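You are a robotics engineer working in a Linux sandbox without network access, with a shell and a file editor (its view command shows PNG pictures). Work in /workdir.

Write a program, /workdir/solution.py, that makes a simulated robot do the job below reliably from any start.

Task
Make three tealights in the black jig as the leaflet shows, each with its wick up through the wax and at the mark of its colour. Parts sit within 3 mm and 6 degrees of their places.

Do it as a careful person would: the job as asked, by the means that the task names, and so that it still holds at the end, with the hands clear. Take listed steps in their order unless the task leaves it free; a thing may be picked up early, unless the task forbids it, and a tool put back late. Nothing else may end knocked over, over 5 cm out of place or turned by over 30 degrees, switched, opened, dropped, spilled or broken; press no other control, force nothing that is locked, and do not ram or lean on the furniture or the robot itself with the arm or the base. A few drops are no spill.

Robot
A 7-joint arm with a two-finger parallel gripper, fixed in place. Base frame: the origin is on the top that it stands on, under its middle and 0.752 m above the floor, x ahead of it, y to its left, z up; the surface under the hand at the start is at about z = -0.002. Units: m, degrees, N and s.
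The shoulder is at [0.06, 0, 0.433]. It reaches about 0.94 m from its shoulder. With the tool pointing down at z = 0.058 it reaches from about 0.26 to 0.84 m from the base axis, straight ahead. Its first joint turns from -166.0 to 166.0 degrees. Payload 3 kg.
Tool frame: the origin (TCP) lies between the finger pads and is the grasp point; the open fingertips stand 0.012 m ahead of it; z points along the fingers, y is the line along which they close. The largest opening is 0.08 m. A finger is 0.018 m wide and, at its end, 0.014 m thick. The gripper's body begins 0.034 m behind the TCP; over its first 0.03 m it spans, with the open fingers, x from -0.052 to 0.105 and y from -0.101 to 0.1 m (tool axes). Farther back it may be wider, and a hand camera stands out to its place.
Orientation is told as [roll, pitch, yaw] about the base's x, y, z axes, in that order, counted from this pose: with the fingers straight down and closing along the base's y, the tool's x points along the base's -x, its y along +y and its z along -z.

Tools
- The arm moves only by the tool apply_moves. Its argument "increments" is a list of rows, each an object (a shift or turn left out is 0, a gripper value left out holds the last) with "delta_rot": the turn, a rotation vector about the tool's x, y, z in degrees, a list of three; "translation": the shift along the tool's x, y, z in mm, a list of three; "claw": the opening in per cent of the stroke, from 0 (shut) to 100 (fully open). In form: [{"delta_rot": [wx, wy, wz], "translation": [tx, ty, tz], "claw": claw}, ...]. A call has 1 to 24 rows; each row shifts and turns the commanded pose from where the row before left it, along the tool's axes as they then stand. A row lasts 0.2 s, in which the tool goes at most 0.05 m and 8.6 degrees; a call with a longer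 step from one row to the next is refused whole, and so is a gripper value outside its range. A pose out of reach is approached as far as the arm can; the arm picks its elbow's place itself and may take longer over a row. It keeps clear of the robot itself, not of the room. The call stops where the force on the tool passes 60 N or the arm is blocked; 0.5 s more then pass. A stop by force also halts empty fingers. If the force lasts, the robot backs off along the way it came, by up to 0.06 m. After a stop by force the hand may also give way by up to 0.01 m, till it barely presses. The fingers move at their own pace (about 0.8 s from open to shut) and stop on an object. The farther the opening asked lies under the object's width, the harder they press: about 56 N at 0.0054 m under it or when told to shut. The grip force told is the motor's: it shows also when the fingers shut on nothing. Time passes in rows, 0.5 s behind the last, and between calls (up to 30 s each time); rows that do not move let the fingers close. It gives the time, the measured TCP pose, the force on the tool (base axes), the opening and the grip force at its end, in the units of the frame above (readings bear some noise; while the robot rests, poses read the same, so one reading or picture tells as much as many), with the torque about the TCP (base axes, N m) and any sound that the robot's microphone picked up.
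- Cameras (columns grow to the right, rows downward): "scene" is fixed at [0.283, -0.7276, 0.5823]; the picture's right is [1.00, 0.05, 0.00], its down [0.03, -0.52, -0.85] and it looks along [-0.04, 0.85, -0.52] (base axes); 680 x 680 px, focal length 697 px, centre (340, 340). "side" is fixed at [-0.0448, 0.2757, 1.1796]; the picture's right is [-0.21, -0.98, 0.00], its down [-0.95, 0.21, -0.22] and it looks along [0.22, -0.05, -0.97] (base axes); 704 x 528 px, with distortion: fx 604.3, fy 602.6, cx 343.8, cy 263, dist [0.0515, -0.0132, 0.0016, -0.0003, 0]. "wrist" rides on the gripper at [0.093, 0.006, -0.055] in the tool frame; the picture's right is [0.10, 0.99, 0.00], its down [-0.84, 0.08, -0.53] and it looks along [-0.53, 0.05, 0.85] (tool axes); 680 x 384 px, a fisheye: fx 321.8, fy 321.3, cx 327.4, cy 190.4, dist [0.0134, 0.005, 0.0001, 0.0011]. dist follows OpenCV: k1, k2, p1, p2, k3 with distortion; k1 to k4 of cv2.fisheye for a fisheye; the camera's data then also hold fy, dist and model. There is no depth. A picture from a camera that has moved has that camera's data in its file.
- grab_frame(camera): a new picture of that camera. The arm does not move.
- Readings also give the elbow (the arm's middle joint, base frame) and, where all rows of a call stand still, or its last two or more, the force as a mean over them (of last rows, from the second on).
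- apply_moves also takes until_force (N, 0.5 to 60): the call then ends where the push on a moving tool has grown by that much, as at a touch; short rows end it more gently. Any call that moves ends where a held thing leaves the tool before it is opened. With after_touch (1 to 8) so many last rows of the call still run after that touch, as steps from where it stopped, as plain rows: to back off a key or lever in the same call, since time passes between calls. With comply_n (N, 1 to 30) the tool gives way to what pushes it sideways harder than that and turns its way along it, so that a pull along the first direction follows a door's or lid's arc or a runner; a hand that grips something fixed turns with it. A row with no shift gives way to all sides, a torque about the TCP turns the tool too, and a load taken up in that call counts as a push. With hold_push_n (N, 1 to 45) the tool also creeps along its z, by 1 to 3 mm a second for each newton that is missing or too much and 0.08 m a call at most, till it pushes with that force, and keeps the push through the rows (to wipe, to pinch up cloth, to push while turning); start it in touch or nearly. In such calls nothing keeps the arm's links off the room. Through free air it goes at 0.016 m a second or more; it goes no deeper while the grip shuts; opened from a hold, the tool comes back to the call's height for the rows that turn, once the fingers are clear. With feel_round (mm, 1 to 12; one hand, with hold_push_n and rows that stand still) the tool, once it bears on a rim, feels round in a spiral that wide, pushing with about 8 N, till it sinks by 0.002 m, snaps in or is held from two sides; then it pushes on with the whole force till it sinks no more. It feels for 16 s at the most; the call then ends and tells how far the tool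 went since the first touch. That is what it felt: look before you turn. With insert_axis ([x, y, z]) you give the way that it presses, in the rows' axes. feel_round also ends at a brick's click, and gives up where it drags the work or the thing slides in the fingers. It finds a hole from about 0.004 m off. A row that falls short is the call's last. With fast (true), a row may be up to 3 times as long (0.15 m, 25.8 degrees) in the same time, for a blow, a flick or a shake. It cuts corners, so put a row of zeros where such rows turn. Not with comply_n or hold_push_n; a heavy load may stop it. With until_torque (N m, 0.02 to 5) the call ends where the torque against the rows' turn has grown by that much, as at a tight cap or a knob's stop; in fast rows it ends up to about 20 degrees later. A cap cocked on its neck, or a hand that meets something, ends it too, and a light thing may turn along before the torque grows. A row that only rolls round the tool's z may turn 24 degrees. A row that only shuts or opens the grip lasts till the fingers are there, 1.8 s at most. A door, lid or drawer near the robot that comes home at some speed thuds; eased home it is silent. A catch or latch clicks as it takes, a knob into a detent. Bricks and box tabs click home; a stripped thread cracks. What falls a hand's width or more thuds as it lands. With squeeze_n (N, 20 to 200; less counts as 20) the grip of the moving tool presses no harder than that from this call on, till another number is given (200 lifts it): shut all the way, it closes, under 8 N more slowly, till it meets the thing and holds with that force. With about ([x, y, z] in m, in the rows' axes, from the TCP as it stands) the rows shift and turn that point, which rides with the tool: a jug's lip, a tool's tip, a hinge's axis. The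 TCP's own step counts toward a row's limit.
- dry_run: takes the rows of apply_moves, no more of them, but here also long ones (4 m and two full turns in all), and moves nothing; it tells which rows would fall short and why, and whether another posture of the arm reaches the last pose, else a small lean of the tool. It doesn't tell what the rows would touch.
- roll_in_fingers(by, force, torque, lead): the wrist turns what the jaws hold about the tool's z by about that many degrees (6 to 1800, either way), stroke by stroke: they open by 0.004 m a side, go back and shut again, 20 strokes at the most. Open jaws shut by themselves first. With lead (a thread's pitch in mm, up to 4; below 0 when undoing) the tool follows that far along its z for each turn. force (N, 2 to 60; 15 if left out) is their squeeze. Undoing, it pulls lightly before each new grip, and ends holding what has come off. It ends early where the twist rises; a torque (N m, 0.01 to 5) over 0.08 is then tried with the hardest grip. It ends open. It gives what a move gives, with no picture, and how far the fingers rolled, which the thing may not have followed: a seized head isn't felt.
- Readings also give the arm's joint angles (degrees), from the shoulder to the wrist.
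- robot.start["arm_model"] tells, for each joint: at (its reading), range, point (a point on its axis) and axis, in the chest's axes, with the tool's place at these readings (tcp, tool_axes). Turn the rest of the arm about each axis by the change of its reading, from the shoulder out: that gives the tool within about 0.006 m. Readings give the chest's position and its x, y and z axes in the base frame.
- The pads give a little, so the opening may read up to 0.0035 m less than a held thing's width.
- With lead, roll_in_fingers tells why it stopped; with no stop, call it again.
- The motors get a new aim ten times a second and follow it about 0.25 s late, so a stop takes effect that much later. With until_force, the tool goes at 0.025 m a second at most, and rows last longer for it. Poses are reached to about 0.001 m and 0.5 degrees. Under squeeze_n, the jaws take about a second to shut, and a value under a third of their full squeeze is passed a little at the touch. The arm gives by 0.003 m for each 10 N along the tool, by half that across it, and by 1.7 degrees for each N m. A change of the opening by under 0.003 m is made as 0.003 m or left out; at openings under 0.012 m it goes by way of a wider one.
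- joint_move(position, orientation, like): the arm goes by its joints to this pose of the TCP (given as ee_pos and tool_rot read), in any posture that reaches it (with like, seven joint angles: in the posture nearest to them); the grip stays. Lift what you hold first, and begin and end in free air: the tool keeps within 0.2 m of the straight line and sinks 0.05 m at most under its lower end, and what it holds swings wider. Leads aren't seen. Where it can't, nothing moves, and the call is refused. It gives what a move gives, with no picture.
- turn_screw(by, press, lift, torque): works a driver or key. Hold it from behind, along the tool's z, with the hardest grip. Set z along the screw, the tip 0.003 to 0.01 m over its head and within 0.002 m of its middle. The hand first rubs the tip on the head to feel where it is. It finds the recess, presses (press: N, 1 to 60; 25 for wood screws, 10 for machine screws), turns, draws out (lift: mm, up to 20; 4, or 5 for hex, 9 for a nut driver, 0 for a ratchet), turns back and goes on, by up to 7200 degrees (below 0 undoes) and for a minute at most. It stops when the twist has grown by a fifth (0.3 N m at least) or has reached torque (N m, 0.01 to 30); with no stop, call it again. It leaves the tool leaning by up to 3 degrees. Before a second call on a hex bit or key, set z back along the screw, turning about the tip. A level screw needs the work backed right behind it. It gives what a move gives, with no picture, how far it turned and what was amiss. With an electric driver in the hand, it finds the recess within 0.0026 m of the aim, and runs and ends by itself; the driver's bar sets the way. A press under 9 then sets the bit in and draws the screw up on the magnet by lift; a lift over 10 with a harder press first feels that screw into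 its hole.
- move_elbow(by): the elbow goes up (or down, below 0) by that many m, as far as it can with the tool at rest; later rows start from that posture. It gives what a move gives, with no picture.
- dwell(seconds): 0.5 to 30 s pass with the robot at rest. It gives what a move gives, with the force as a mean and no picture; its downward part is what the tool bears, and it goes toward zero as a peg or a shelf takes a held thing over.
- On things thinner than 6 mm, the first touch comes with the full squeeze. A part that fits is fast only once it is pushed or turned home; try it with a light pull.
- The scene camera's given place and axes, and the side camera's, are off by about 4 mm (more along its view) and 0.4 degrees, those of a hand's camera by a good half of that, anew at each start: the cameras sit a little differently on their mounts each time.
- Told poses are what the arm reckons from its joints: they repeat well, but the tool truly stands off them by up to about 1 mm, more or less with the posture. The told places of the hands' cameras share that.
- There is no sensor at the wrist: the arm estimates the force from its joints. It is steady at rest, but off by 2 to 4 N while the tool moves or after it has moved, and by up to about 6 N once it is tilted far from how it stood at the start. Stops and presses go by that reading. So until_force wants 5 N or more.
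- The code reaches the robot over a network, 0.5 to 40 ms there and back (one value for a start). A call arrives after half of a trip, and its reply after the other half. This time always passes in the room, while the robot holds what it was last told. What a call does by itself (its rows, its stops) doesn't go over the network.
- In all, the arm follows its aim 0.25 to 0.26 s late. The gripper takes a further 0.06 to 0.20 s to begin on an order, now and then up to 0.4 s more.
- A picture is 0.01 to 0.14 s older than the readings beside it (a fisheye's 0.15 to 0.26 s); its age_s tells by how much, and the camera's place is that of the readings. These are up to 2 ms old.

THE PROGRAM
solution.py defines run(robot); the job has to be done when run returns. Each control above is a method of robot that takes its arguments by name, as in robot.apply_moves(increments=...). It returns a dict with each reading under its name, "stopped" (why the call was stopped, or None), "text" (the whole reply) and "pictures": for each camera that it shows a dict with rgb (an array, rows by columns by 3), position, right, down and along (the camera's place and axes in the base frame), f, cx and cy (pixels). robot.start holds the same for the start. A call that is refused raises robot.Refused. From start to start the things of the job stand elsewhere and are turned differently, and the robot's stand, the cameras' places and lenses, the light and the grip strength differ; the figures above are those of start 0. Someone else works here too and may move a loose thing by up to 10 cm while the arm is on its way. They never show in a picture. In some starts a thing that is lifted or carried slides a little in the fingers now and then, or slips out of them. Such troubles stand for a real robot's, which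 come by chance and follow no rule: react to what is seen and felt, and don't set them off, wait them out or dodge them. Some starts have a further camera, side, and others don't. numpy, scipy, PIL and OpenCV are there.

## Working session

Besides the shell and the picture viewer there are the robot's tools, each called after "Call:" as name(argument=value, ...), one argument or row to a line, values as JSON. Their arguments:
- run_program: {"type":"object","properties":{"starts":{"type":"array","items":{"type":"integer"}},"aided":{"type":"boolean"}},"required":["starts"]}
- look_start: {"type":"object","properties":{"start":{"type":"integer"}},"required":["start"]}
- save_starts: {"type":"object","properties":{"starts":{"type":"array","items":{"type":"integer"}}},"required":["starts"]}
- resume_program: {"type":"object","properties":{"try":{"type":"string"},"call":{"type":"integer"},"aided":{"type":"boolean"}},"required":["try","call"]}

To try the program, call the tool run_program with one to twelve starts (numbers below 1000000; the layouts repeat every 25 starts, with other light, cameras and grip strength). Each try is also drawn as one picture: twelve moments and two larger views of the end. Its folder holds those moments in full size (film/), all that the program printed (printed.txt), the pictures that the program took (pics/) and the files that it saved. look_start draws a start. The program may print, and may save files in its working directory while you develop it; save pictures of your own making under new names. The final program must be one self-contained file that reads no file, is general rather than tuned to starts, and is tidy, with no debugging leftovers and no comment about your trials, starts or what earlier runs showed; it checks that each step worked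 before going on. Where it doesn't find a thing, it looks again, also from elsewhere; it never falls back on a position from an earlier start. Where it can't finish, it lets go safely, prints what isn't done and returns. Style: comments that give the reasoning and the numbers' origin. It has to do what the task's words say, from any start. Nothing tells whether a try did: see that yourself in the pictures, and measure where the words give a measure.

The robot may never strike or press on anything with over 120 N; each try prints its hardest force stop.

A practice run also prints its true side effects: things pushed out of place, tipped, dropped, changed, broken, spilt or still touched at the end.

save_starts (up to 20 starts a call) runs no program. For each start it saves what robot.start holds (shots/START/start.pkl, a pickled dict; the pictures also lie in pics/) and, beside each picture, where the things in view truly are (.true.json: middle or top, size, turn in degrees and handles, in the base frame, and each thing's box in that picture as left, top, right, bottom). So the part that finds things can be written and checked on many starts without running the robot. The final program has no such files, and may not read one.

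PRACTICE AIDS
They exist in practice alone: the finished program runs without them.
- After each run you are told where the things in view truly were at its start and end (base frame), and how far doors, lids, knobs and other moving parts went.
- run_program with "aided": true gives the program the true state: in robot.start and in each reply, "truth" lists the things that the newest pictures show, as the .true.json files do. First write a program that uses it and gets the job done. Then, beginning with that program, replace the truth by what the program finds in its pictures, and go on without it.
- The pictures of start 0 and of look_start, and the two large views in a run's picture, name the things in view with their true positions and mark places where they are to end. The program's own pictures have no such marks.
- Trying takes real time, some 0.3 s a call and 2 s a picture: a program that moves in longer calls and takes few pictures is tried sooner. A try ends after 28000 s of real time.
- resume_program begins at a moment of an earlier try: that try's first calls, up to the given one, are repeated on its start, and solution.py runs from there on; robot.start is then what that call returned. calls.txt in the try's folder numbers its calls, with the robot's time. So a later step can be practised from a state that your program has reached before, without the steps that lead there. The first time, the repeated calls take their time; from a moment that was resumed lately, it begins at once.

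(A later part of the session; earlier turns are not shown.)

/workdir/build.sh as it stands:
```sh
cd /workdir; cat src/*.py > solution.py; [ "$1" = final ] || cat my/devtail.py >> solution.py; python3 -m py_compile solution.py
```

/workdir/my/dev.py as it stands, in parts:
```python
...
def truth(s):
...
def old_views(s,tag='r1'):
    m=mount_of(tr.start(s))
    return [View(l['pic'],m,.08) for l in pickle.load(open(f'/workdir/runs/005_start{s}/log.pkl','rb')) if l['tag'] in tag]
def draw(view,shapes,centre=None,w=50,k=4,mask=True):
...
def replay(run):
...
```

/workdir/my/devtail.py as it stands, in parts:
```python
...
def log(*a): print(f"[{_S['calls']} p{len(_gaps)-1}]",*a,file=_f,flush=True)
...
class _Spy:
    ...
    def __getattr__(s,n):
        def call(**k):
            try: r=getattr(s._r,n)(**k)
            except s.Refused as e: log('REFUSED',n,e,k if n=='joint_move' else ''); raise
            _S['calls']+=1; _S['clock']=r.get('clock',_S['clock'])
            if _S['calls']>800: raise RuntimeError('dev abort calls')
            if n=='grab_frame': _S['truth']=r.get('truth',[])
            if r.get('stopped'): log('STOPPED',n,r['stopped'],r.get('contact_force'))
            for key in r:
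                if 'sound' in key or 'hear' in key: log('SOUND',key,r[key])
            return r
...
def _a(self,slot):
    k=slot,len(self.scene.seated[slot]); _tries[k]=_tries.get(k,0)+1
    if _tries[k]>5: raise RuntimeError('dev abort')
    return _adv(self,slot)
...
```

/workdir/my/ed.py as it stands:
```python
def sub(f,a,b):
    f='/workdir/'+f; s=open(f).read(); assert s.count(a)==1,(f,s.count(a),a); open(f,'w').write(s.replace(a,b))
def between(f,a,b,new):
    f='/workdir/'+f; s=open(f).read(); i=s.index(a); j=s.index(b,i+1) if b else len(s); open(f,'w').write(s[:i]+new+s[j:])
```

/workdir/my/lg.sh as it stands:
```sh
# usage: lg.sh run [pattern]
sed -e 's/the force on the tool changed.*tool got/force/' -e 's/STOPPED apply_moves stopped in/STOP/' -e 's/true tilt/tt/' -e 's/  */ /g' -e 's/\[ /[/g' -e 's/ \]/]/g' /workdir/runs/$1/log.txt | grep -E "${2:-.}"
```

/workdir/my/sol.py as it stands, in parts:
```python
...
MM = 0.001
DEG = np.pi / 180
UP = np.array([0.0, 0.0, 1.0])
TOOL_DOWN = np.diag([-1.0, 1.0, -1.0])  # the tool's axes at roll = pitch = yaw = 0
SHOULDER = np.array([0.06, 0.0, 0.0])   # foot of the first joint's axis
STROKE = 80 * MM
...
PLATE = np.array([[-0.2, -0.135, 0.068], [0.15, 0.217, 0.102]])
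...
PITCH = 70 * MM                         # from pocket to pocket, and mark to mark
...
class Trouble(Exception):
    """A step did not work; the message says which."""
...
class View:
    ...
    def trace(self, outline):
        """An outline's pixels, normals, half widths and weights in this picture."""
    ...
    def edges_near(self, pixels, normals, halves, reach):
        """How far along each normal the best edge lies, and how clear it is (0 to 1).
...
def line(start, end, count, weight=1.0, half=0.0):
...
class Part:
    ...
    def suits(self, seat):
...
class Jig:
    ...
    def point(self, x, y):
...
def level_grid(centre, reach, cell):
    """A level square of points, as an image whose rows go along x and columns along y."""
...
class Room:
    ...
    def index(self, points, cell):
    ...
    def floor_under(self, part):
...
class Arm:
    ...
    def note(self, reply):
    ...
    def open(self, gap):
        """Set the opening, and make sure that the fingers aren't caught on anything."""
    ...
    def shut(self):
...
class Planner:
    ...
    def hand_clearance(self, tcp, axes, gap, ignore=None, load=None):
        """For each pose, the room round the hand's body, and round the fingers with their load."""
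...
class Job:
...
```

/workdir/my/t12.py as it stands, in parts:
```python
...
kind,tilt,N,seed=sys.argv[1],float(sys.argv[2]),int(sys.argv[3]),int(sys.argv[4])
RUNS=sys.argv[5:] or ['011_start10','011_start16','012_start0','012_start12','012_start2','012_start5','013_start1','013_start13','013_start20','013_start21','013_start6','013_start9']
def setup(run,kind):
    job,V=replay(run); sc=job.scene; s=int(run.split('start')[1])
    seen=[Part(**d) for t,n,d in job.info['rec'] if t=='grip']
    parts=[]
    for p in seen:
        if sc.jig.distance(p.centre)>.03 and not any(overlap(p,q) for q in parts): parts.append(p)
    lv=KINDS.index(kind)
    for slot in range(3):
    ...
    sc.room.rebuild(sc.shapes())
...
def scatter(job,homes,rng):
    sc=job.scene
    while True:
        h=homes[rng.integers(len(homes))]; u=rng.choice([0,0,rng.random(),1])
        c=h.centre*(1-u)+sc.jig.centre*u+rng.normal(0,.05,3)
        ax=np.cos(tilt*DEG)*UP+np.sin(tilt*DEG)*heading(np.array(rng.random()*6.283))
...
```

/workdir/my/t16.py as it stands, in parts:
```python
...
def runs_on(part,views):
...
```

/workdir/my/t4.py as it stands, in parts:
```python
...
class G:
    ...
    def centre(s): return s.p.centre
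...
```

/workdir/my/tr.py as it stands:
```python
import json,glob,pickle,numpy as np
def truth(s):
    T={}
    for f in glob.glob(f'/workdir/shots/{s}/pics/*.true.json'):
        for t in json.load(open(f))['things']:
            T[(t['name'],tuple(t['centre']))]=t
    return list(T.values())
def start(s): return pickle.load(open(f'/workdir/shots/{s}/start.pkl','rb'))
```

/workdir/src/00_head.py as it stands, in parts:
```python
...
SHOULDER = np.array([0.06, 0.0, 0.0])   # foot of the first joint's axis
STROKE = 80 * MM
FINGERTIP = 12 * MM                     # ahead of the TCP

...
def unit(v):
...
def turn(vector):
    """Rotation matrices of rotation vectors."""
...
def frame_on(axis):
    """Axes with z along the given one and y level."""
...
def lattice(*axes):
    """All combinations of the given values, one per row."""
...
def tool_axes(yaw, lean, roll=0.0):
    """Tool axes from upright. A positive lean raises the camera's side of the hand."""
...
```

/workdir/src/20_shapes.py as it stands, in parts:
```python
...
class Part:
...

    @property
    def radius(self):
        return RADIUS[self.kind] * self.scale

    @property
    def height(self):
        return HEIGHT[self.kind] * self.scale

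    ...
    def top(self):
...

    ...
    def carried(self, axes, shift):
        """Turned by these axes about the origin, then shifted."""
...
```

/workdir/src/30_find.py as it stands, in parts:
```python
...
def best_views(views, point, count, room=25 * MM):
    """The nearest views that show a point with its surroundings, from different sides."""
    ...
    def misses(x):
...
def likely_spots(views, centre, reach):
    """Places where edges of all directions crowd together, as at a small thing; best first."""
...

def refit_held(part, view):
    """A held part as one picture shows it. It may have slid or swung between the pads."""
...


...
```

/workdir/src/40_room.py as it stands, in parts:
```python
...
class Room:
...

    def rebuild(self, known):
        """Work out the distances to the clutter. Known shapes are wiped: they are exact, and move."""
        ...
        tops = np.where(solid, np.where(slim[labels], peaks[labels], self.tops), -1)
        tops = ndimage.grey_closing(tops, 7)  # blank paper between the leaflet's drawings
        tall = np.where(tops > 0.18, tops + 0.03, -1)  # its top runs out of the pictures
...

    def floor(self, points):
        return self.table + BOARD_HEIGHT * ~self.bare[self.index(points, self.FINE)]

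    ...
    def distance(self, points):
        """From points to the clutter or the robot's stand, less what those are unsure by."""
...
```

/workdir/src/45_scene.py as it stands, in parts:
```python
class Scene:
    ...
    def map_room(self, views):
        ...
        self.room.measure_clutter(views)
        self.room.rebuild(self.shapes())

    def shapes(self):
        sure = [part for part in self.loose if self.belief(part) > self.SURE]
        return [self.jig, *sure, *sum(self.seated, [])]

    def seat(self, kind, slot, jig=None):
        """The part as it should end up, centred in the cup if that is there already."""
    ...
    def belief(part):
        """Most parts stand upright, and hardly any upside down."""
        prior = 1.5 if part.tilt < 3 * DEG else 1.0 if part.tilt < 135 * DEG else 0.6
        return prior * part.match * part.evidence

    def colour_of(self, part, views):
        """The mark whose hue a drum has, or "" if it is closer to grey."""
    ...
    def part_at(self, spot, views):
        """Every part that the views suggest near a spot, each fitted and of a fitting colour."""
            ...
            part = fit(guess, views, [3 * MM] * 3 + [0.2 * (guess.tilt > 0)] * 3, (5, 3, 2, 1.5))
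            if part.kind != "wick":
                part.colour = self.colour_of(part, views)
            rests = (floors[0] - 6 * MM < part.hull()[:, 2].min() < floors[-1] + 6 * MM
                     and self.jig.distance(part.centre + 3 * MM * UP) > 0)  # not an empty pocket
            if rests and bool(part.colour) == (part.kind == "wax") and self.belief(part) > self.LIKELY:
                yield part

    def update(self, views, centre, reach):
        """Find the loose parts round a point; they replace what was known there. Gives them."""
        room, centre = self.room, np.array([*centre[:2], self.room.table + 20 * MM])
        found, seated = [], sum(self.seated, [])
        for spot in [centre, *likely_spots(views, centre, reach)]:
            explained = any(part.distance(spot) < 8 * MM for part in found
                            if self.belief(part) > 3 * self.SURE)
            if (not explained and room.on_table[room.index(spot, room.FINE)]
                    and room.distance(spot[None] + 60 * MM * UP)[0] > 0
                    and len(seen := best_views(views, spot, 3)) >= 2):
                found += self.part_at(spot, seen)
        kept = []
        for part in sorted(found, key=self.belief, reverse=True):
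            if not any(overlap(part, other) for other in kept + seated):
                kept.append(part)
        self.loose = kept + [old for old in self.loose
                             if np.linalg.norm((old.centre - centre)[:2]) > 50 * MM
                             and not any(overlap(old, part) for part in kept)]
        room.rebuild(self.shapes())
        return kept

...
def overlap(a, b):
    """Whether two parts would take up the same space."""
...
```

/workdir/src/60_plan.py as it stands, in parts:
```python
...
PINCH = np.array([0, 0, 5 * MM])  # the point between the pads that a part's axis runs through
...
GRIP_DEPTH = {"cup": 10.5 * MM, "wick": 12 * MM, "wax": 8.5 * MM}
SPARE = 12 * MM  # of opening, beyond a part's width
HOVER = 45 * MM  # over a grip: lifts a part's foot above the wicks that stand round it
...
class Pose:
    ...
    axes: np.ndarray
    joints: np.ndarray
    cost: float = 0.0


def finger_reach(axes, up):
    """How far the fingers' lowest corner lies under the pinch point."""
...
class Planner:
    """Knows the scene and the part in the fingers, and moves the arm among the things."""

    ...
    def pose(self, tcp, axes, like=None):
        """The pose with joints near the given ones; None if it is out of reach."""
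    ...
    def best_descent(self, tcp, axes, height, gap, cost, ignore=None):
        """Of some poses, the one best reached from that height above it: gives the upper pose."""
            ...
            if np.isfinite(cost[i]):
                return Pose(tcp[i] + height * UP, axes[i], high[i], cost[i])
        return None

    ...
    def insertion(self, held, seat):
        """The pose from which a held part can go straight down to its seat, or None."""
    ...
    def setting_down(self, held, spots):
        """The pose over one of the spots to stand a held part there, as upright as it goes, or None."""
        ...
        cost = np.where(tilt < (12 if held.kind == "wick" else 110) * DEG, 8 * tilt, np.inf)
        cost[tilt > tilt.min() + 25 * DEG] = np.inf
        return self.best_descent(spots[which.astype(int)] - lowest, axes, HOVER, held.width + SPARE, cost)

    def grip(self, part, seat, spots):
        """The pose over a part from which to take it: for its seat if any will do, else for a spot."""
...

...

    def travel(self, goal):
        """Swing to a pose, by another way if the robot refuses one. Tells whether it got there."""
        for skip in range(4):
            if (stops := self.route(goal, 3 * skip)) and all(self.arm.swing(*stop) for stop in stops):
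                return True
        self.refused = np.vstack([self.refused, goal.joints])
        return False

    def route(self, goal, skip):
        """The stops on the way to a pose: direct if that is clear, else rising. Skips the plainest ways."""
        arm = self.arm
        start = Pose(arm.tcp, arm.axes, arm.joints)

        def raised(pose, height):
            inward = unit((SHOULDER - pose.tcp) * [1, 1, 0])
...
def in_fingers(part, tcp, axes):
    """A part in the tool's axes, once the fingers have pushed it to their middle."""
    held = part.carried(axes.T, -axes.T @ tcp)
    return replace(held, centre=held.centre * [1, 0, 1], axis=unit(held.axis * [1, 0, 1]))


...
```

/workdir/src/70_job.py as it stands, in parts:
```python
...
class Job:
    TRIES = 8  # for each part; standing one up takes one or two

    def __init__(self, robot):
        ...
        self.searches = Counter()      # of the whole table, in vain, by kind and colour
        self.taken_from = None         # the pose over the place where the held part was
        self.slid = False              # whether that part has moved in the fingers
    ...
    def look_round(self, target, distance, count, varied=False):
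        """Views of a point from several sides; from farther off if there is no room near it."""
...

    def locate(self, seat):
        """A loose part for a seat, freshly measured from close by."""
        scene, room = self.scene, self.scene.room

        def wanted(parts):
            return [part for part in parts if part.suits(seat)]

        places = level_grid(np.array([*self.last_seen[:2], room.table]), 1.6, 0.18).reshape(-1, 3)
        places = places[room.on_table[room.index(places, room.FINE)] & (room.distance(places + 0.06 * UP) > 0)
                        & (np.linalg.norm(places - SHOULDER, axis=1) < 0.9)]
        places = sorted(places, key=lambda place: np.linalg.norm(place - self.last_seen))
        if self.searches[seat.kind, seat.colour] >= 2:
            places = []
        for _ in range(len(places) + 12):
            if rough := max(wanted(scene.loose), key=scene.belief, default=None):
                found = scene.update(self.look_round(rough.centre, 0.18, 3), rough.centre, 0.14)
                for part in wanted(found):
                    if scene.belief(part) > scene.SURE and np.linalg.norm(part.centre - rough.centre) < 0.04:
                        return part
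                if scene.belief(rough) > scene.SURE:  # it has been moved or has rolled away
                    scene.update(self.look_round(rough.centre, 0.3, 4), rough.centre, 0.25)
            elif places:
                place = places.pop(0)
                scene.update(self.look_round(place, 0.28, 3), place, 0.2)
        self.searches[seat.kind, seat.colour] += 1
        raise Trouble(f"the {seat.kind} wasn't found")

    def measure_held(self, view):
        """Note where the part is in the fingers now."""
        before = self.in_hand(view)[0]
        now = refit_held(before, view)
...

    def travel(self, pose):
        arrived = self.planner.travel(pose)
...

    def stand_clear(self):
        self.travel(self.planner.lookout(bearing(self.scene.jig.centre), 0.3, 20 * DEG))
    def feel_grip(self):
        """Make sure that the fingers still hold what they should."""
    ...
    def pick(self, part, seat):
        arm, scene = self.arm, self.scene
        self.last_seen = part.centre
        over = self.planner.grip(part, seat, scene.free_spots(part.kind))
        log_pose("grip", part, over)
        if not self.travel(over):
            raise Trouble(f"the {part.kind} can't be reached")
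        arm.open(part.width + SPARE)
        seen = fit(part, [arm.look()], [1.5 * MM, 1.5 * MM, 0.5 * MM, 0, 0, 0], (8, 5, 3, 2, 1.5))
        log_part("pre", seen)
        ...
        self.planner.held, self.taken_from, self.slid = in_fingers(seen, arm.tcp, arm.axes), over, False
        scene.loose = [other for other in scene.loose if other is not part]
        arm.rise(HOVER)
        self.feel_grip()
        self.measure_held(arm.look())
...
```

View /workdir/my/a.png

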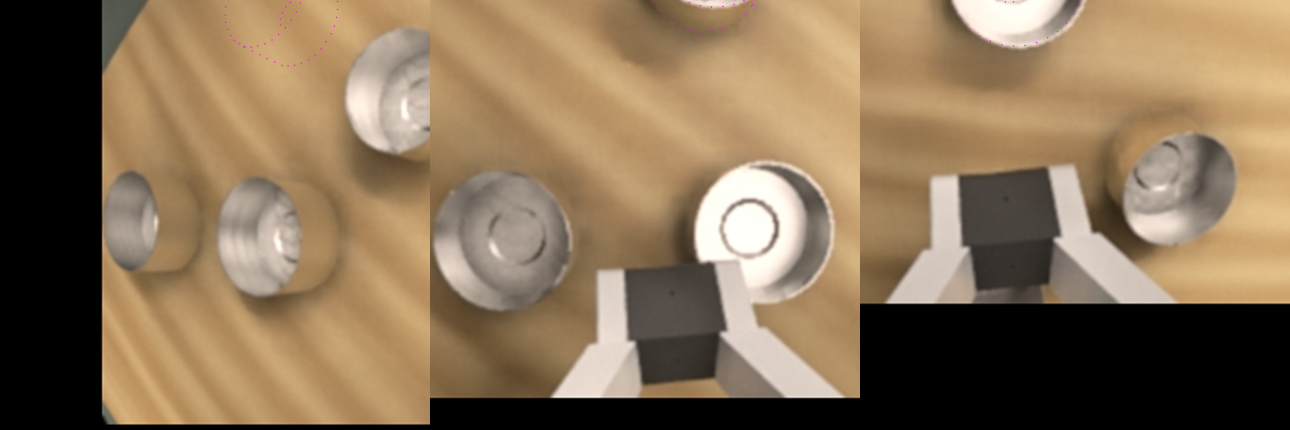

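```bash
cd /workdir/my && cat > t17.py <<'E'
from dev import *
np.set_printoptions(precision=2); R=[]
for run in sorted(os.listdir('/workdir/runs')):
    if run[:3] not in sys.argv[1:]: continue
    job,V=replay(run); room=job.scene.room; s=int(run.split('start')[1])
    first=job.info['rec'][0][1]
    T=[t for tt in job.info['truths'][:first+1] for t in tt]+(tr.truth(s) if s<40 else [])
    grid=level_grid(SHOULDER,room.REACH,room.CELL)
    solid=(room.tops>room.table+35*MM)&(ndimage.grey_dilation(room.tops,5)>room.table+65*MM)
    solid&=~np.all((grid>PLATE[0]-0.02)[...,:2]&(grid<PLATE[1]+0.02)[...,:2],-1)
    labels,count=ndimage.label(solid,np.ones((3,3))); out=[]
    for k in range(1,count+1):
        m=labels==k; c=grid[m].mean(0)
        if m.sum()>=100 or not room.on_table[room.index(c,room.FINE)]: continue
        t=min([t for t in T if 'board' not in t['name']],key=lambda t:np.linalg.norm((t['centre']-c)[:2])); d=np.linalg.norm((t['centre']-c)[:2]); pk=(room.tops[m].max()-room.table)*1e3
        if 'half' in t['name'] and d<.04: R.append(round(pk))
        elif not any(w in t['name'] for w in('leaflet','shirt')): out.append(f"{c[:2]} n{m.sum()} pk{pk:.0f} {t['name'][-9:]} {d*1e3:.0f}")
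    if out: print(run,out)
print(sorted(R))
E
python3 t17.py 013 014 017
```

```text
013_start13 ['[0.68 0.1 ] n1 pk49 ould half 58', '[0.78 0.7 ] n7 pk139 andle cup 350']
013_start21 ['[0.09 1.  ] n8 pk116 ould half 207', '[0.12 1.  ] n7 pk96 ould half 194']
017_start14 ['[0.35 0.44] n34 pk77 wax blank 23']
017_start24 ['[0.46 0.91] n20 pk112 axed wick 272']
[94, 95, 104, 104, 105, 106, 107, 111, 111, 113, 113, 114, 114, 115, 116, 117, 117, 119, 120, 120, 121, 126]
```

```bash
cd /workdir/my && python3 - <<'E'
import tr,collections
C=collections.Counter(); H=collections.defaultdict(list)
for s in range(40):
    for t in tr.truth(s): C[t['name']]+=1; H[t['name']].append(round(t['foot_top_z'][1]-t['foot_top_z'][0],3) if 'foot_top_z' in t else 0)
for k in C: print(k,C[k],min(H[k]),max(H[k]))
E
```

```text
wicking jig 40 0.024 0.027
steel candle cup 120 0.022 0.044
waxed wick 120 0.028 0.043
red wax blank 40 0.02 0.022
yellow wax blank 40 0.02 0.04
green wax blank 40 0.02 0.033
tealight leaflet 16 0.265 0.266
wax blank board 23 0.01 0.012
mould half 11 0.093 0.108
cup and wick board 19 0.01 0.012
yellow t-shirt 27 0 0
```

```bash
cd /workdir/my && python3 - <<'E'
from ed import *
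f='src/40_room.py'
between(f,'    def rebuild(self, known):','        tops = ndimage.grey_closing','''    def clutter(self, grid):
        """Which cells hold clutter, the peak of the thing in each, and whether that is slim."""
        # Low readings may be errors at a board's edge, so they count only beside higher ones.
        solid = (self.tops > self.table + 35 * MM) & (ndimage.grey_dilation(self.tops, 5) > self.table + 65 * MM)
        solid &= ~np.all((grid > PLATE[0] - 0.02)[..., :2] & (grid < PLATE[1] + 0.02)[..., :2], -1)
        labels, count = ndimage.label(solid, np.ones((3, 3)))
        peaks = ndimage.maximum(self.tops, labels, np.arange(count + 1))
        return solid, peaks[labels], np.bincount(labels.ravel())[labels] < 60

    def rebuild(self, known):
        """Work out the distances to the clutter. Known shapes are wiped: they are exact, and move."""
        grid = level_grid(SHOULDER, self.REACH, self.CELL)
        _, peaks, slim = self.clutter(grid)
        doubtful = slim & (peaks < self.table + 90 * MM)  # a thin wick may read twice its height
        for shape in known:
            grid[..., 2] = shape.centre[2]
            gap = shape.distance(grid)
            self.tops[(gap < 25 * MM) & (self.tops < self.table + 75 * MM) | (gap < 50 * MM) & doubtful] = 0
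        solid, peaks, slim = self.clutter(grid)
        tops = np.where(solid, np.where(slim, peaks, self.tops), -1)  # a slim thing is as high all over
''')
sub(f,'''    def floor(self, points):''','''    def may_hold_part(self, points):
        """Whether points are over the table, and not over something tall on it."""
        above = points * [1, 1, 0] + (self.table + 95 * MM) * UP
        return self.on_table[self.index(points, self.FINE)] & (self.distance(above) > 0)

    def floor(self, points):''')
f='src/45_scene.py'
between(f,'        found, seated = [], sum(self.seated, [])','        room.rebuild(self.shapes())\n        return kept','''        found, seated = [], sum(self.seated, [])
        known = [[*part.centre[:2], centre[2]] for part in self.sure_parts()]
        spots = np.array([centre, *known, *likely_spots(views, centre, reach)])
        for spot in spots[room.may_hold_part(spots) & (np.abs(spots - centre).max(1) < reach)]:
            explained = any(part.distance(spot) < 6 * MM for part in found
                            if self.belief(part) > 3 * self.SURE)
            if not explained and len(seen := best_views(views, spot, 3)) >= 2:
                found += self.part_at(spot, seen)
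        kept = []
        for part in sorted(found, key=self.belief, reverse=True):
            rivals = kept + seated + (self.sure_parts() if self.belief(part) < self.SURE else [])
            if not any(overlap(part, other) for other in rivals):
                kept.append(part)
        self.loose = kept + [old for old in self.loose
                             if np.linalg.norm((old.centre - centre)[:2]) > 30 * MM
                             and not any(overlap(old, part) for part in kept)]
''')
sub(f,'''    def shapes(self):
        sure = [part for part in self.loose if self.belief(part) > self.SURE]
        return [self.jig, *sure, *sum(self.seated, [])]
''','''    def sure_parts(self):
        return [part for part in self.loose if self.belief(part) > self.SURE]

    def shapes(self):
        return [self.jig, *self.sure_parts(), *sum(self.seated, [])]
''')
sub(f,'''        """Most parts stand upright, and hardly any upside down."""
        prior = 1.5 if part.tilt < 3 * DEG else 1.0 if part.tilt < 135 * DEG else 0.6
''','''        """Most parts stand upright, hardly any upside down, and many a corner suggests a tipped cup."""
        prior = 1.5 if part.tilt < 3 * DEG else 0.65 if part.tilt > 135 * DEG or part.kind == "cup" else 1.0
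''')
sub(f,'''            if part.kind != "wick":
                part.colour = self.colour_of(part, views)
            rests''','''            if part.kind != "wick":
                part.colour = self.colour_of(part, views)
            elif runs_on(part, views):
                continue
            rests''')
sub('src/30_find.py','''def refit_held(''','''def runs_on(wick, views):
    """Whether a supposed wick goes on beyond its tip, as a printed line or a board's edge does."""
    beyond = line(wick.top + 3 * MM * wick.axis, wick.top + 15 * MM * wick.axis, 6, half=wick.width / 2)
    found = length = 0.0
    for view in views:
        pixels, normals, halves, weights = view.trace(beyond)
        found += weights @ view.edges_near(pixels, normals, halves, 2)[1]
        length += weights.sum()
    return found > 0.4 * length


def refit_held(''')
f='src/70_job.py'
between(f,'    def locate(self, seat):','    def measure_held','''    def locate(self, seat):
        """A loose part for a seat, freshly measured from close by. Searches the table if need be."""
        scene, room = self.scene, self.scene.room
        places = level_grid(np.array([*self.last_seen[:2], room.table]), 1.6, 0.18).reshape(-1, 3)
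        places = places[room.may_hold_part(places) & (np.linalg.norm(places - SHOULDER, axis=1) < 0.9)
                        & (self.searches[seat.kind, seat.colour] < 2)]
        places = sorted(places, key=lambda place: np.linalg.norm(place - self.last_seen))
        tried = list(self.misses)

        def worth_a_look(part):
            looks = sum(np.linalg.norm(part.centre - place) < 30 * MM for place in tried)
            return part.suits(seat) and looks < (2 if scene.belief(part) > scene.SURE else 1)

        while (rough := max(filter(worth_a_look, scene.loose), key=scene.belief, default=None)) or places:
            if not rough:
                place = places.pop(0)
                scene.update(self.look_round(place, 0.28, 3), place, 0.2)
                continue
            tried.append(rough.centre)
            for part in scene.update(self.look_round(rough.centre, 0.18, 3), rough.centre, 0.14):
                if (part.suits(seat) and scene.belief(part) > scene.SURE
                        and np.linalg.norm(part.centre - rough.centre) < 40 * MM):
                    return part
            if scene.belief(rough) > scene.SURE:  # it has been moved or has rolled away
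                scene.update(self.look_round(rough.centre, 0.3, 4), rough.centre, 0.25)
        self.searches[seat.kind, seat.colour] += 1
        self.misses.clear()
        raise Trouble(f"no {seat.kind} was found that can be gripped")

''')
sub(f,'''        self.taken_from = None ''','''        self.misses = []               # places where a part was seen but couldn't be gripped
        self.taken_from = None ''')
sub(f,'''        self.last_seen = part.centre
        over = self.planner.grip''','''        self.last_seen = part.centre
        self.misses.append(part.centre)  # till it is gripped
        over = self.planner.grip''')
sub(f,'''        scene.loose = [other for other in scene.loose if other is not part]
''','''        scene.loose = [other for other in scene.loose if other is not part]
        self.misses.pop()
''')
sub(f,'TRIES = 8 ','TRIES = 12 ')
E
cd ..; sh build.sh; cd my; for r in $(ls ../runs | grep -E '^01[1-47]'); do sh lg.sh $r 'grip [^p]|left the tool|slipped|SOUND' | grep -B2 -A1 slipped | cut -c1-110 | sed "s/^/$r /" | grep -v TROUBLE; done
```

```text
011_start10 [94 p41] grip cup [331. 25.1 19.8] tilt 0.0 m0.56 ev70 ERR [1. 1.1 -0.2] tt 0
011_start10 [104 p42] STOP row 6: the held thing left the tool; the commanded pose is now the measured one [0.6, -1.0, 0.1
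011_start10 [114 p45] grip cup [309.9 482.6 18.2] tilt 30.1 m0.72 ev82 ERR [-0.1 0.6 1.2] tt 31
014_start21 [293 p104] grip wick [445.3 548.6 26.5] tilt 0.0 m0.83 ev53 ERR [-0.7 0.6 0.5] tt 0
014_start21 [300 p105] STOP row 6: the held thing left the tool; the commanded pose is now the measured one [-0.1, -0.3, -
014_start21 [306 p108] grip wick [445.3 548.2 25.5] tilt 0.0 m0.81 ev51 ERR [-0.7 0.2 -0.5] tt 0
017_start15 [266 p97] grip wick [199.1 574.1 27.1] tilt 0.0 m0.82 ev46 ERR [0.1 0.1 0.1] tt 0
017_start15 [276 p99] STOPPED joint_move the held thing left the tool; the commanded pose is now the measured one [1.0, 0.
017_start15 [309 p112] grip wick [200.1 571.6 28.3] tilt 0.0 m0.81 ev45 ERR [0.1 -0.4 1.3] tt 0
017_start15 --
017_start15 [444 p156] grip green wax [191.9 778.1 18.] tilt 0.0 m0.80 ev77 ERR [-0.1 -0.9 -0.] tt 0
017_start15 [453 p158] STOPPED joint_move the held thing left the tool; the commanded pose is now the measured one [2.4, 0
017_start15 [520 p186] grip green wax [207.1 753.1 18.4] tilt 0.0 m0.84 ev84 ERR [-0.9 0.1 0.4] tt 0
017_start17 [330 p119] grip yellow wax [365.1 53.4 16.] tilt 0.0 m0.85 ev88 ERR [0.1 -0.6 0.] tt 0
017_start17 [371 p130] grip green wax [274.2 10.2 16.2] tilt 0.0 m0.84 ev87 ERR [0.2 0.2 0.2] tt 0
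017_start17 [379 p131] STOP row 1: the held thing left the tool; the commanded pose is now the measured one [-0.9, -0.4, 0
017_start24 [265 p98] grip wick [524.7 540.6 30.9] tilt 0.0 m0.79 ev45 ERR [0.7 0.6 1.9] tt 0
017_start24 [273 p99] STOP row 5: the held thing left the tool; the commanded pose is now the measured one [1.4, 0.1, -0.9
017_start24 [281 p102] grip wick [524.4 538.7 29.9] tilt 0.0 m0.69 ev38 ERR [0.4 -0.3 0.9] tt 0
```

```bash
cd /workdir/my && sh lg.sh 017_start15 | awk -F'[[ ]' '($2>=272 && $2<=310)||($2>=448&&$2<=521)' | grep -vE ' b[0-9] | b1[0-9] ' | cut -c1-130 | head -48; sh lg.sh 017_start17 | awk -F'[[ ]' '($2>=377 && $2<=395)' | cut -c1-140; sed -n 272,278p ../runs/017_start15/calls.txt
```

```text
[273 p98] gap 1.4 2.4779845513387153 [-0.5 -0. -0.2]
[275 p99] held moved [-0. 0. -0.1] -0.2 wick [198.4 573.1 71.5] tilt 0.3 m0.84 ev32 ERR [0.4 0.1 -0.5] tt 0
[275 p99] inhand wick [0. -0.1 18.6] tt 0 clock 376.5
[275 p99] insert pose [262.1 463.8 102.3] [-135. 0.1 0.] [67. 32. -0. 133. -0. 15. -158.] cost 0.07
[276 p99] STOPPED joint_move the held thing left the tool; the commanded pose is now the measured one [1.0, 0.6, -0.8]
[281 p99] TROUBLE the wick slipped out of the fingers
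[288 p102] check 2 off [-0.1 0.3 0.3] cup [261.5 463.5 22.9] tilt 0.3 m0.84 ev72 ERR [-0.5 -0.5 -0.1] tt 0
[288 p102] check 2 off [0.1 0.1 -0.] wick [261.7 463.6 31.2] tilt 0.0 m0.00 ev-9 ERR [-67.3 -3.4 -0.8] tt 0
[288 p102] == advance wick 2
[294 p105] update [261.8 463.9 16.9] 0.14 [103, 104, 105]
[294 p105] b66 wick [201.1 570.8 28.3] tilt 0.0 m0.87 ev51 ERR [1.1 -1.2 1.3] tt 0
[303 p109] update [261.8 463.9 16.9] 0.25 [107, 108, 109]
[303 p109] b120 yellow wax [297.1 263.7 17.5] tilt 0.0 m0.85 ev94 ERR [-0.9 -0.3 -0.5] tt 0
[303 p109] b113 red wax [338.9 228.2 17.8] tilt 0.0 m0.83 ev91 ERR [-1.1 0.2 -0.2] tt 0
[303 p109] b47 wick [200.4 570.8 27.8] tilt 0.0 m0.79 ev40 ERR [0.4 -1.2 0.8] tt 0
[309 p112] update [200.4 570.8 27.8] 0.14 [110, 111, 112]
[309 p112] b55 wick [200.1 571.6 28.3] tilt 0.0 m0.81 ev45 ERR [0.1 -0.4 1.3] tt 0
[309 p112] grip wick [200.1 571.6 28.3] tilt 0.0 m0.81 ev45 ERR [0.1 -0.4 1.3] tt 0
[309 p112] grip pose [200.1 571.6 92.4] [-15. 0. 0.] [76. 41. 0. 115. -0. 24. 91.] cost 0.09
[450 p157] gap 33.300000000000004 34.31055532622836 [-0.2 -0. 0.1]
[452 p158] held moved [-0.4 0.1 0.7] 0.1 green wax [191.5 777.6 62.5] tilt 0.4 m0.72 ev38 ERR [0.5 -1.4 -0.5] tt 0
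[452 p158] inhand wax [-0.2 -0.8 14.6] tt 0 clock 656.3
[452 p158] insert pose [261.3 463.3 91.3] [-135. 7.3 0.] [72. 34. -5. 136. -3. 4. -154.] cost 0.08
[453 p158] STOPPED joint_move the held thing left the tool; the commanded pose is now the measured one [2.4, 0.1, 0.6]
[456 p158] TROUBLE the wax slipped out of the fingers
[463 p161] check 2 off [0.1 0.4 0.2] cup [261.6 462.9 22.5] tilt 0.1 m0.91 ev79 ERR [-0.4 -1.1 -0.5] tt 0
[463 p161] check 2 off [-0.4 -0.3 1.4] wick [261.3 462.6 32.3] tilt 1.2 m0.61 ev9 ERR [0.3 -1.4 0.3] tt 0
[463 p161] check 2 off [0.1 -0.2 3.4] wax [261.7 462.7 26.8] tilt 2.2 m0.51 ev23 ERR [-67.3 -3.3 2.8] tt 0
[463 p161] == advance wax 2
[469 p164] update [261.6 463.3 16.9] 0.14 [162, 163, 164]
[478 p168] update [261.6 463.3 16.9] 0.25 [166, 167, 168]
[485 p171] update [251.4 517.8 49.8] 0.14 [169, 170, 171]
[492 p174] update [261.6 463.3 -3.1] 0.2 [172, 173, 174]
[499 p177] update [81.6 463.3 -3.1] 0.2 [175, 176, 177]
[506 p180] update [261.6 283.3 -3.1] 0.2 [178, 179, 180]
[513 p183] update [261.6 643.3 -3.1] 0.2 [181, 182, 183]
[513 p183] b108 green wax [208.1 753.3 18.5] tilt 0.0 m0.86 ev84 ERR [0.1 0.3 0.5] tt 0
[520 p186] update [208.1 753.3 18.5] 0.14 [184, 185, 186]
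[520 p186] b105 green wax [207.1 753.1 18.4] tilt 0.0 m0.84 ev84 ERR [-0.9 0.1 0.4] tt 0
[520 p186] grip green wax [207.1 753.1 18.4] tilt 0.0 m0.84 ev84 ERR [-0.9 0.1 0.4] tt 0
[520 p186] grip pose [206.9 752.5 77.9] [-105. 7.5 -0.] [79. 66. -0. 69. -0. 38. -176.] cost 0.05
[377 p131] gap 32.9 34.275344730541235 [0.2 0. 0.1]
[378 p131] TROUBLE the wax slipped out of the fingers
[378 p131] == advance wax 2
[379 p131] STOP row 1: the held thing left the tool; the commanded pose is now the measured one [-0.9, -0.4, 0.1]
[385 p134] update [275.5 10.5 14.6] 0.14 [132, 133, 134]
[385 p134] b102 green wax [274. -0.4 15.3] tilt 0.0 m0.82 ev83 ERR [0. -0.4 -0.7] tt 0
[385 p134] b26 cup [237.2 -39.5 16.9] tilt 50.5 m0.59 ev44 ERR [44.2 -373.5 -4.1] tt 0
[385 p134] b12 cup [366. -52.6 26.7] tilt 50.5 m0.49 ev24 ERR [40. -394.6 5.7] tt 0
[385 p134] b12 cup [276.4 -67.5 15.4] tilt 50.4 m0.50 ev24 ERR [17.4 -404.5 -5.6] tt 0
[385 p134] grip green wax [274. -0.4 15.3] tilt 0.0 m0.82 ev83 ERR [0. -0.4 -0.7] tt 0
[385 p134] grip pose [275.9 -0.4 76.3] [0. 22.5 0.] [-0. 22. -0. 167. -0. 13. -0.] cost 0.41
[388 p135] pre green wax [274.8 0.8 15.4] tilt 0.0 m0.78 ev75 ERR [0.8 0.8 -0.6] tt 0
[391 p135] gap 33.099999999999994 34.275344730541235 [0.3 -0.1 -0.6]
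[393 p136] held moved [0.1 0.3 -0.5] -0.1 green wax [273.7 0.8 61.] tilt 0.2 m0.88 ev62 ERR [0.7 -0.2 -0.] tt 0
[393 p136] inhand wax [-2.7 0.3 14.7] tt 0 clock 519.6
[393 p136] insert pose [328.5 343.1 88.4] [45. 22.5 -0.] [50. 33. 1. 130. 2. 40. 4.] cost 0.09
[395 p137] held moved [0.1 0.1 -0.1] -0.1 green wax [327. 340.5 73.6] tilt 0.2 m0.81 ev55 ERR [-0. 0.5 -0.4] tt 0
[395 p137] inhand wax [-2.6 -0.3 14.6] tt 0 clock 523.1
[395 p137] sight jig [-0.6 -0.1 0.2] 0.86
[395 p137] sight cup [-0.3 -0.1 0.] 0.75
272 373.4 s apply_moves
273 374.8 s apply_moves
274 376.5 s apply_moves
275 376.5 s grab_frame
276 378.1 s joint_move
277 379.1 s joint_move
278 381.7 s joint_move
```

```bash
cd /workdir/my && python3 - <<'E'
from ed import *
between('src/60_plan.py','    def travel(self, goal):','    def route(','')
sub('src/60_plan.py','"""Knows the scene and the part in the fingers, and moves the arm among the things."""','"""Knows the scene and the part in the fingers, and finds the arm\'s way among the things."""')
between('src/70_job.py','    def travel(self, pose):','    def stand_clear','''    def travel(self, goal):
        """Swing to a pose, by another way if the robot refuses one. Tells whether it got there."""
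        def swing(stop):
            arrived = self.arm.swing(*stop)
            self.feel_grip()
            return arrived

        for skip in range(4):
            if (stops := self.planner.route(goal, 3 * skip)) and all(map(swing, stops)):
                return True
        self.planner.refused = np.vstack([self.planner.refused, goal.joints])
        return False

''')
sub('my/t12.py',"u=rng.choice([0,0,rng.random(),1])","u=rng.choice([0,0,rng.random()/4])")
sub('my/t12.py',"rng.normal(0,.05,3)","rng.normal(0,.025,3)")
sub('my/t12.py',"'013_start21','013_start6','013_start9']","'013_start6','013_start9']+[f'014_start{s}' for s in (21,3,4,7,8,11)]+[f'017_start{s}' for s in (14,15,17,18,19,22,23,24)]")
sub('my/t12.py',"if sc.jig.distance(p.centre)>.03 and","if sc.jig.distance(p.centre)>.03 and (p.kind!='wick' or p.match>.65) and")
E
export OMP_NUM_THREADS=1 OPENBLAS_NUM_THREADS=1; (timeout 560 python3 t12.py wick 99 4 0 > o1.txt 2>&1 & timeout 560 python3 t12.py cup 90 3 0 > o2.txt 2>&1; wait); cat o1.txt o2.txt
```

```text
011_start10 1 [0.444 0.512 0.002] dir 80 room 52 shape 122 ['NOGRIP']
011_start16 3 [0.261 0.088 0.001] dir 54 room 125 shape 234 ['NOGRIP']
012_start12 0 [0.338 0.301 0.002] dir 179 room 102 shape 42 ['NOGRIP']
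012_start2 0 [0.208 0.81  0.011] dir 75 room 200 shape 115 ['NOGRIP']
012_start2 1 [0.345 0.681 0.001] dir 114 room 129 shape 88 ['NOGRIP']
012_start2 2 [0.269 0.829 0.011] dir -74 room 181 shape 132 ['NOGRIP']
012_start5 3 [0.091 0.525 0.002] dir -75 room 221 shape 198 ['NOGRIP']
013_start6 3 [0.307 0.744 0.01 ] dir 139 room 233 shape 220 ['NOGRIP']
014_start3 1 [0.677 0.283 0.012] dir -1 room 137 shape 16 ['NOGRIP']
014_start4 0 [ 0.427 -0.102  0.011] dir 73 room 118 shape 19 ['NOGRIP']
014_start7 0 [0.366 0.754 0.006] dir 31 room 185 shape 40 ['NOGRIP']
014_start7 1 [0.389 0.745 0.006] dir 47 room 189 shape 61 ['NOGRIP']
014_start8 0 [0.582 0.198 0.006] dir -45 room 190 shape 15 ['NOGRIP']
014_start8 1 [0.535 0.19  0.006] dir 30 room 195 shape 19 ['NOGRIP']
014_start11 3 [0.724 0.114 0.009] dir -21 room 157 shape 21 ['NOGRIP']
017_start14 3 [ 0.188  0.408 -0.003] dir -68 room 126 shape 191 ['NOGRIP']
017_start15 1 [0.427 0.604 0.012] dir -105 room 58 shape 85 ['NOGRIP']
017_start24 2 [0.533 0.536 0.013] dir -18 room 26 shape 44 ['NOGRIP']
017_start24 3 [0.512 0.491 0.002] dir -120 room 18 shape 87 ['NOGRIP']
wick 99.0 81 / 100 3.0s each
013_start1 1 [0.72  0.553 0.029] dir -6 room 193 shape 166 ['NOGRIP']
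013_start20 0 [ 0.197 -0.009  0.019] dir 63 room 57 shape 190 ['NOGRIP']
013_start20 2 [0.228 0.036 0.019] dir -65 room 87 shape 145 ['NOGRIP']
014_start21 0 [0.14  0.313 0.015] dir 173 room 105 shape 142 [55, 'down60/t85', 30, 'down65/t55', 30, 'down65/t55', 30, 'down65/t55', 30, 'down65/t55', 'LOOP']
cup 90.0 71 / 75 5.1s each
```

```bash
cd /workdir/my && python3 - <<'E'
from ed import *
f='src/60_plan.py'
between(f,'    def grip(self, part, seat, spots):','    def route(','''    def grips(self, part, skew=0.0):
        """For each lean of the fingers against a part, the best pose over it and how it is then held.

        They close square to its axis or, with a skew, turn it square as they close.
        """
        leans = DEG * (np.arange(-45, 41, 7.5) if part.standing else np.arange(-175, 181, 5))
        yaw, lean, along = lattice(np.arange(24) * 15 * DEG, leans, [0] if part.standing else [-0.15, 0, 0.15]).T
        axes = turn(skew * UP) @ frame_on(part.axis) @ tool_axes(yaw, lean)
        if part.standing:
            pinch = part.top + np.outer(finger_reach(axes, part.axis) - GRIP_DEPTH[part.kind], part.axis)
        else:
            pinch = part.centre + np.outer(along * part.height, part.axis)
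            pinch[:, 2] = np.maximum(pinch[:, 2], self.room.floor_under(part) + MM + finger_reach(axes, UP))
        tcp, gap = pinch - axes @ PINCH, part.width + SPARE + FINGER_WIDTH * abs(np.tan(skew))
        usable = (axes[:, 2, 2] < -np.cos(60 * DEG)) & (np.abs(axes[:, 2, 1]) < np.sin(16 * DEG))
        # A camera that is raised a little sees best where things are sideways.
        cost = np.abs(lean - 5 * DEG) + 3 * np.abs(axes[:, 2, 1]) + 4 * np.abs(along)
        for value in leans:
            these = usable & (lean == value)
            if these.any() and (pose := self.best_descent(tcp[these], axes[these], HOVER, gap, cost[these], part)):
                yield pose, in_fingers(part, pose.tcp - HOVER * UP, pose.axes)

    def grip(self, part, seat, spots):
        """The pose over a part from which to take it: for its seat if any will do, else for a spot."""
        fallen_wick = part.kind == "wick" and not part.standing
        for skew in (0, -20, 20, -38, 38) if fallen_wick else (0,):
            options = list(self.grips(part, skew * DEG))
            for onward in ([lambda held: self.insertion(held, seat)] * part.standing
                           + [lambda held: self.setting_down(held, spots)]):
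                rated = [(pose.cost + after.cost, pose) for pose, held in options if (after := onward(held))]
                if rated:
                    return min(rated, key=lambda entry: entry[0])[1]
        raise Trouble(f"there is no room to grip the {part.kind}")

''')
sub(f,'''    joints: np.ndarray
    cost: float = 0.0
''','''    joints: np.ndarray
    cost: float = 0.0
    gap: float = 0.0  # the opening that there is room for
''')
sub(f,"axes[i], high[i], cost[i])","axes[i], high[i], cost[i], gap)")
sub(f,'''        cost[tilt > tilt.min() + 25 * DEG] = np.inf
''','''        cost[tilt > tilt.min() + 25 * DEG] = np.inf
        cost += 3 * (tilt > 45 * DEG) * np.random.random(len(cost))  # facing another way each time
''')
sub(f,'''    held = part.carried(axes.T, -axes.T @ tcp)
    return replace(held, centre=held.centre * [1, 0, 1], axis=unit(held.axis * [1, 0, 1]))''','''    held = part.carried(axes.T, -axes.T @ tcp)
    along, axis = (held.centre - PINCH) @ held.axis, unit(held.axis * [1, 0, 1])
    return replace(held, centre=(held.centre - along * held.axis) * [1, 0, 1] + along * axis, axis=axis)''')
sub('src/00_head.py','''STROKE = 80 * MM
''','''STROKE, FINGER_WIDTH = 80 * MM, 18 * MM
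''')
sub('src/20_shapes.py','''    @property
    def width(self):''','''    @property
    def standing(self):
        """Upright, or propped up so that it can be taken by its top."""
        return bool(self.tilt < 50 * DEG)

    @property
    def width(self):''')
sub('src/70_job.py',"        arm.open(part.width + SPARE)\n        seen","        arm.open(over.gap)\n        seen")
E
export OMP_NUM_THREADS=1 OPENBLAS_NUM_THREADS=1; (timeout 570 python3 t12.py wick 99 4 0 > o1.txt 2>&1 & V=1 timeout 560 python3 t12.py cup 180 1 0 > o2.txt 2>&1; wait); cat o1.txt o2.txt
```

```text
012_start12 0 [0.338 0.301 0.002] dir 179 room 102 shape 42 ['NOGRIP']
012_start2 0 [0.208 0.81  0.011] dir 75 room 200 shape 115 ['NOGRIP']
012_start2 1 [0.345 0.681 0.001] dir 114 room 129 shape 88 ['NOGRIP']
012_start2 2 [0.269 0.829 0.011] dir -74 room 181 shape 132 ['NOGRIP']
014_start3 1 [0.677 0.283 0.012] dir -1 room 137 shape 16 ['NOGRIP']
014_start7 0 [0.366 0.754 0.006] dir 31 room 185 shape 40 ['NOGRIP']
014_start7 1 [0.389 0.745 0.006] dir 47 room 189 shape 61 ['NOGRIP']
014_start8 0 [0.582 0.198 0.006] dir -45 room 190 shape 15 ['NOGRIP']
017_start14 3 [ 0.188  0.408 -0.003] dir -68 room 126 shape 191 ['NOGRIP']
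017_start24 2 [0.533 0.536 0.013] dir -18 room 26 shape 44 ['NOGRIP']
017_start24 3 [0.512 0.491 0.002] dir -120 room 18 shape 87 ['NOGRIP']
wick 99.0 89 / 100 3.7s each
011_start10 0 [0.373 0.072 0.02 ] dir -35 room 60 shape 99 [45, 'down-30/t105', 50, 'down-25/t15', 0]
011_start16 0 [ 0.396 -0.05   0.019] dir -18 room 173 shape 81 [-25, 'down60/t95', -30, 'down55/t5', 22]
012_start0 0 [0.233 0.599 0.021] dir -126 room 231 shape 57 [-35, 'down60/t85', -30, 'down50/t10', -7]
012_start12 0 [0.221 0.476 0.021] dir 72 room 219 shape 95 [-30, 'down60/t90', 55, 'down-25/t10', 0]
012_start2 0 [0.289 0.214 0.018] dir 75 room 143 shape 59 [-35, 'down60/t85', -30, 'down50/t10', 0]
012_start5 0 [0.33  0.678 0.019] dir 93 room 192 shape 64 [-35, 'down60/t85', -25, 'down55/t10', 0]
013_start1 0 [0.674 0.548 0.021] dir 66 room 229 shape 158 [-35, 'down60/t85', -15, 'down60/t15', 0]
013_start13 0 [ 0.316 -0.094  0.014] dir 165 room 160 shape 27 [55, 'down-30/t95', 0, 'down60/t30', 8]
013_start20 0 [ 0.197 -0.009  0.012] dir 63 room 57 shape 190 [55, 'down-30/t95', -30, 'down50/t10', 0]
013_start6 0 [0.204 0.737 0.017] dir 104 room 132 shape 54 [-25, 'down60/t95', -25, 'down55/t10', 8]
013_start9 0 [ 0.328 -0.028  0.018] dir -3 room 176 shape 83 [-35, 'down60/t85', 30, 'down-30/t30', 0]
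014_start21 0 [0.14  0.313 0.007] dir 173 room 108 shape 142 [55, 'down-30/t95', 35, 'down60/t65', 25, 'down60/t55', 25, 'down60/t55', 25, 'down60/t55', 'LOOP']
014_start3 0 [ 0.251 -0.074  0.019] dir -63 room 107 shape 243 [55, 'down-30/t95', 55, 'down-25/t10', 0]
014_start4 0 [-0.091 -0.317  0.018] dir 17 room 184 shape 159 [-30, 'down60/t90', -20, 'down55/t15', 0]
014_start7 0 [0.486 0.642 0.002] dir 24 room 124 shape 89 [-15, 'down60/t105', -10, 'down60/t20', 0]
014_start8 0 [ 0.277 -0.203  0.014] dir -45 room 139 shape 65 [-25, 'down60/t95', 50, 'down-30/t10', 0]
014_start11 0 [0.606 0.207 0.016] dir 9 room 239 shape 69 [-35, 'down60/t85', -30, 'down55/t5', 8]
017_start14 0 [ 0.347 -0.259  0.016] dir 113 room 86 shape 292 [55, 'down-30/t95', 10, 'down60/t40', -22]
017_start15 0 [0.274 0.594 0.019] dir 144 room 193 shape 71 [-25, 'down60/t95', 5, 'down60/t35', 0]
017_start17 0 [0.271 0.112 0.016] dir -68 room 126 shape 85 [-30, 'down60/t90', -25, 'down55/t10', 0]
017_start18 0 [0.26  0.595 0.019] dir -123 room 216 shape 35 [-35, 'down60/t85', 20, 'down60/t50', 20, 'down-30/t40', 8]
017_start19 0 [ 0.454 -0.029  0.015] dir -78 room 117 shape 56 [-35, 'down60/t85', -25, 'down55/t10', 0]
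017_start22 0 [ 0.271 -0.061  0.021] dir 89 room 125 shape 56 [55, 'down-30/t95', -5, 'down60/t25', 0]
017_start23 0 [ 0.029 -0.347  0.019] dir 32 room 199 shape 119 [55, 'down-30/t95', -25, 'down50/t15', -8]
017_start24 0 [0.412 0.613 0.021] dir -144 room 160 shape 33 [-25, 'down60/t95', -30, 'down55/t5', 8]
cup 180.0 24 / 25 7.7s each
```

```bash
cd /workdir/my && python3 - <<'E'
from ed import *
f='src/45_scene.py'
between(f,'        near = np.linalg.norm(spots - self.jig.centre, axis=1)','\n\ndef overlap','''        cost = np.linalg.norm(spots - self.jig.centre, axis=1) / 5 - np.minimum(free, 0.12)
        chosen = [self.jig.point(side * PITCH / 2, -27 * MM) for side in (-1, 1)] * (kind == "wick")
        for _ in range(3):
            chosen.append(spots[cost.argmin()])
            cost += np.linalg.norm(spots - chosen[-1], axis=1) < 0.12
        return np.array(chosen)
''')
E
cat >> devtail.py <<'E'
MESS=0.5
if MESS:
    _rng=np.random.default_rng(); _mh=Job.measure_held; _pk0=Job.pick; _done=set()
    def _pick(self,part,seat):
        _pk0(self,part,seat)
        key=(part.kind,tuple(np.round(seat.centre[:2]*20)))
        if key in _done: return
        _done.add(key)
        if _rng.random()>MESS*(1.6 if part.kind=='wick' else .7): return
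        arm=self.arm; a=_rng.uniform(10,40); d=_rng.normal(0,8,2)
        lean=Rotation.from_matrix(arm.axes@TOOL_DOWN).as_euler('ZYX',degrees=True)[1]; a=min(a,45-lean)
        ax=arm.axes@turn(np.array([0,a*DEG,0]))
        if self.planner.hand_clearance(arm.tcp[None],ax[None],.06).min()<.02: a=0
        log('MESS',part.kind,a,d)
        rows=[{'delta_rot':[0,a/6,0]}]*6+[{'translation':[d[0],d[1],0],'claw':100*(arm.gap+.012)/STROKE}]*3
        arm.note(arm.robot.apply_moves(increments=rows)); arm.open(part.width+.015); arm.shut(); self.feel_grip()
    Job.pick=_pick
E
sed -i "s/_tries\[k\]>5/_tries[k]>8/; s/_S\['calls'\]>800/_S['calls']>1300/" devtail.py; cd ..; sh build.sh
```

```text
(no output)
```

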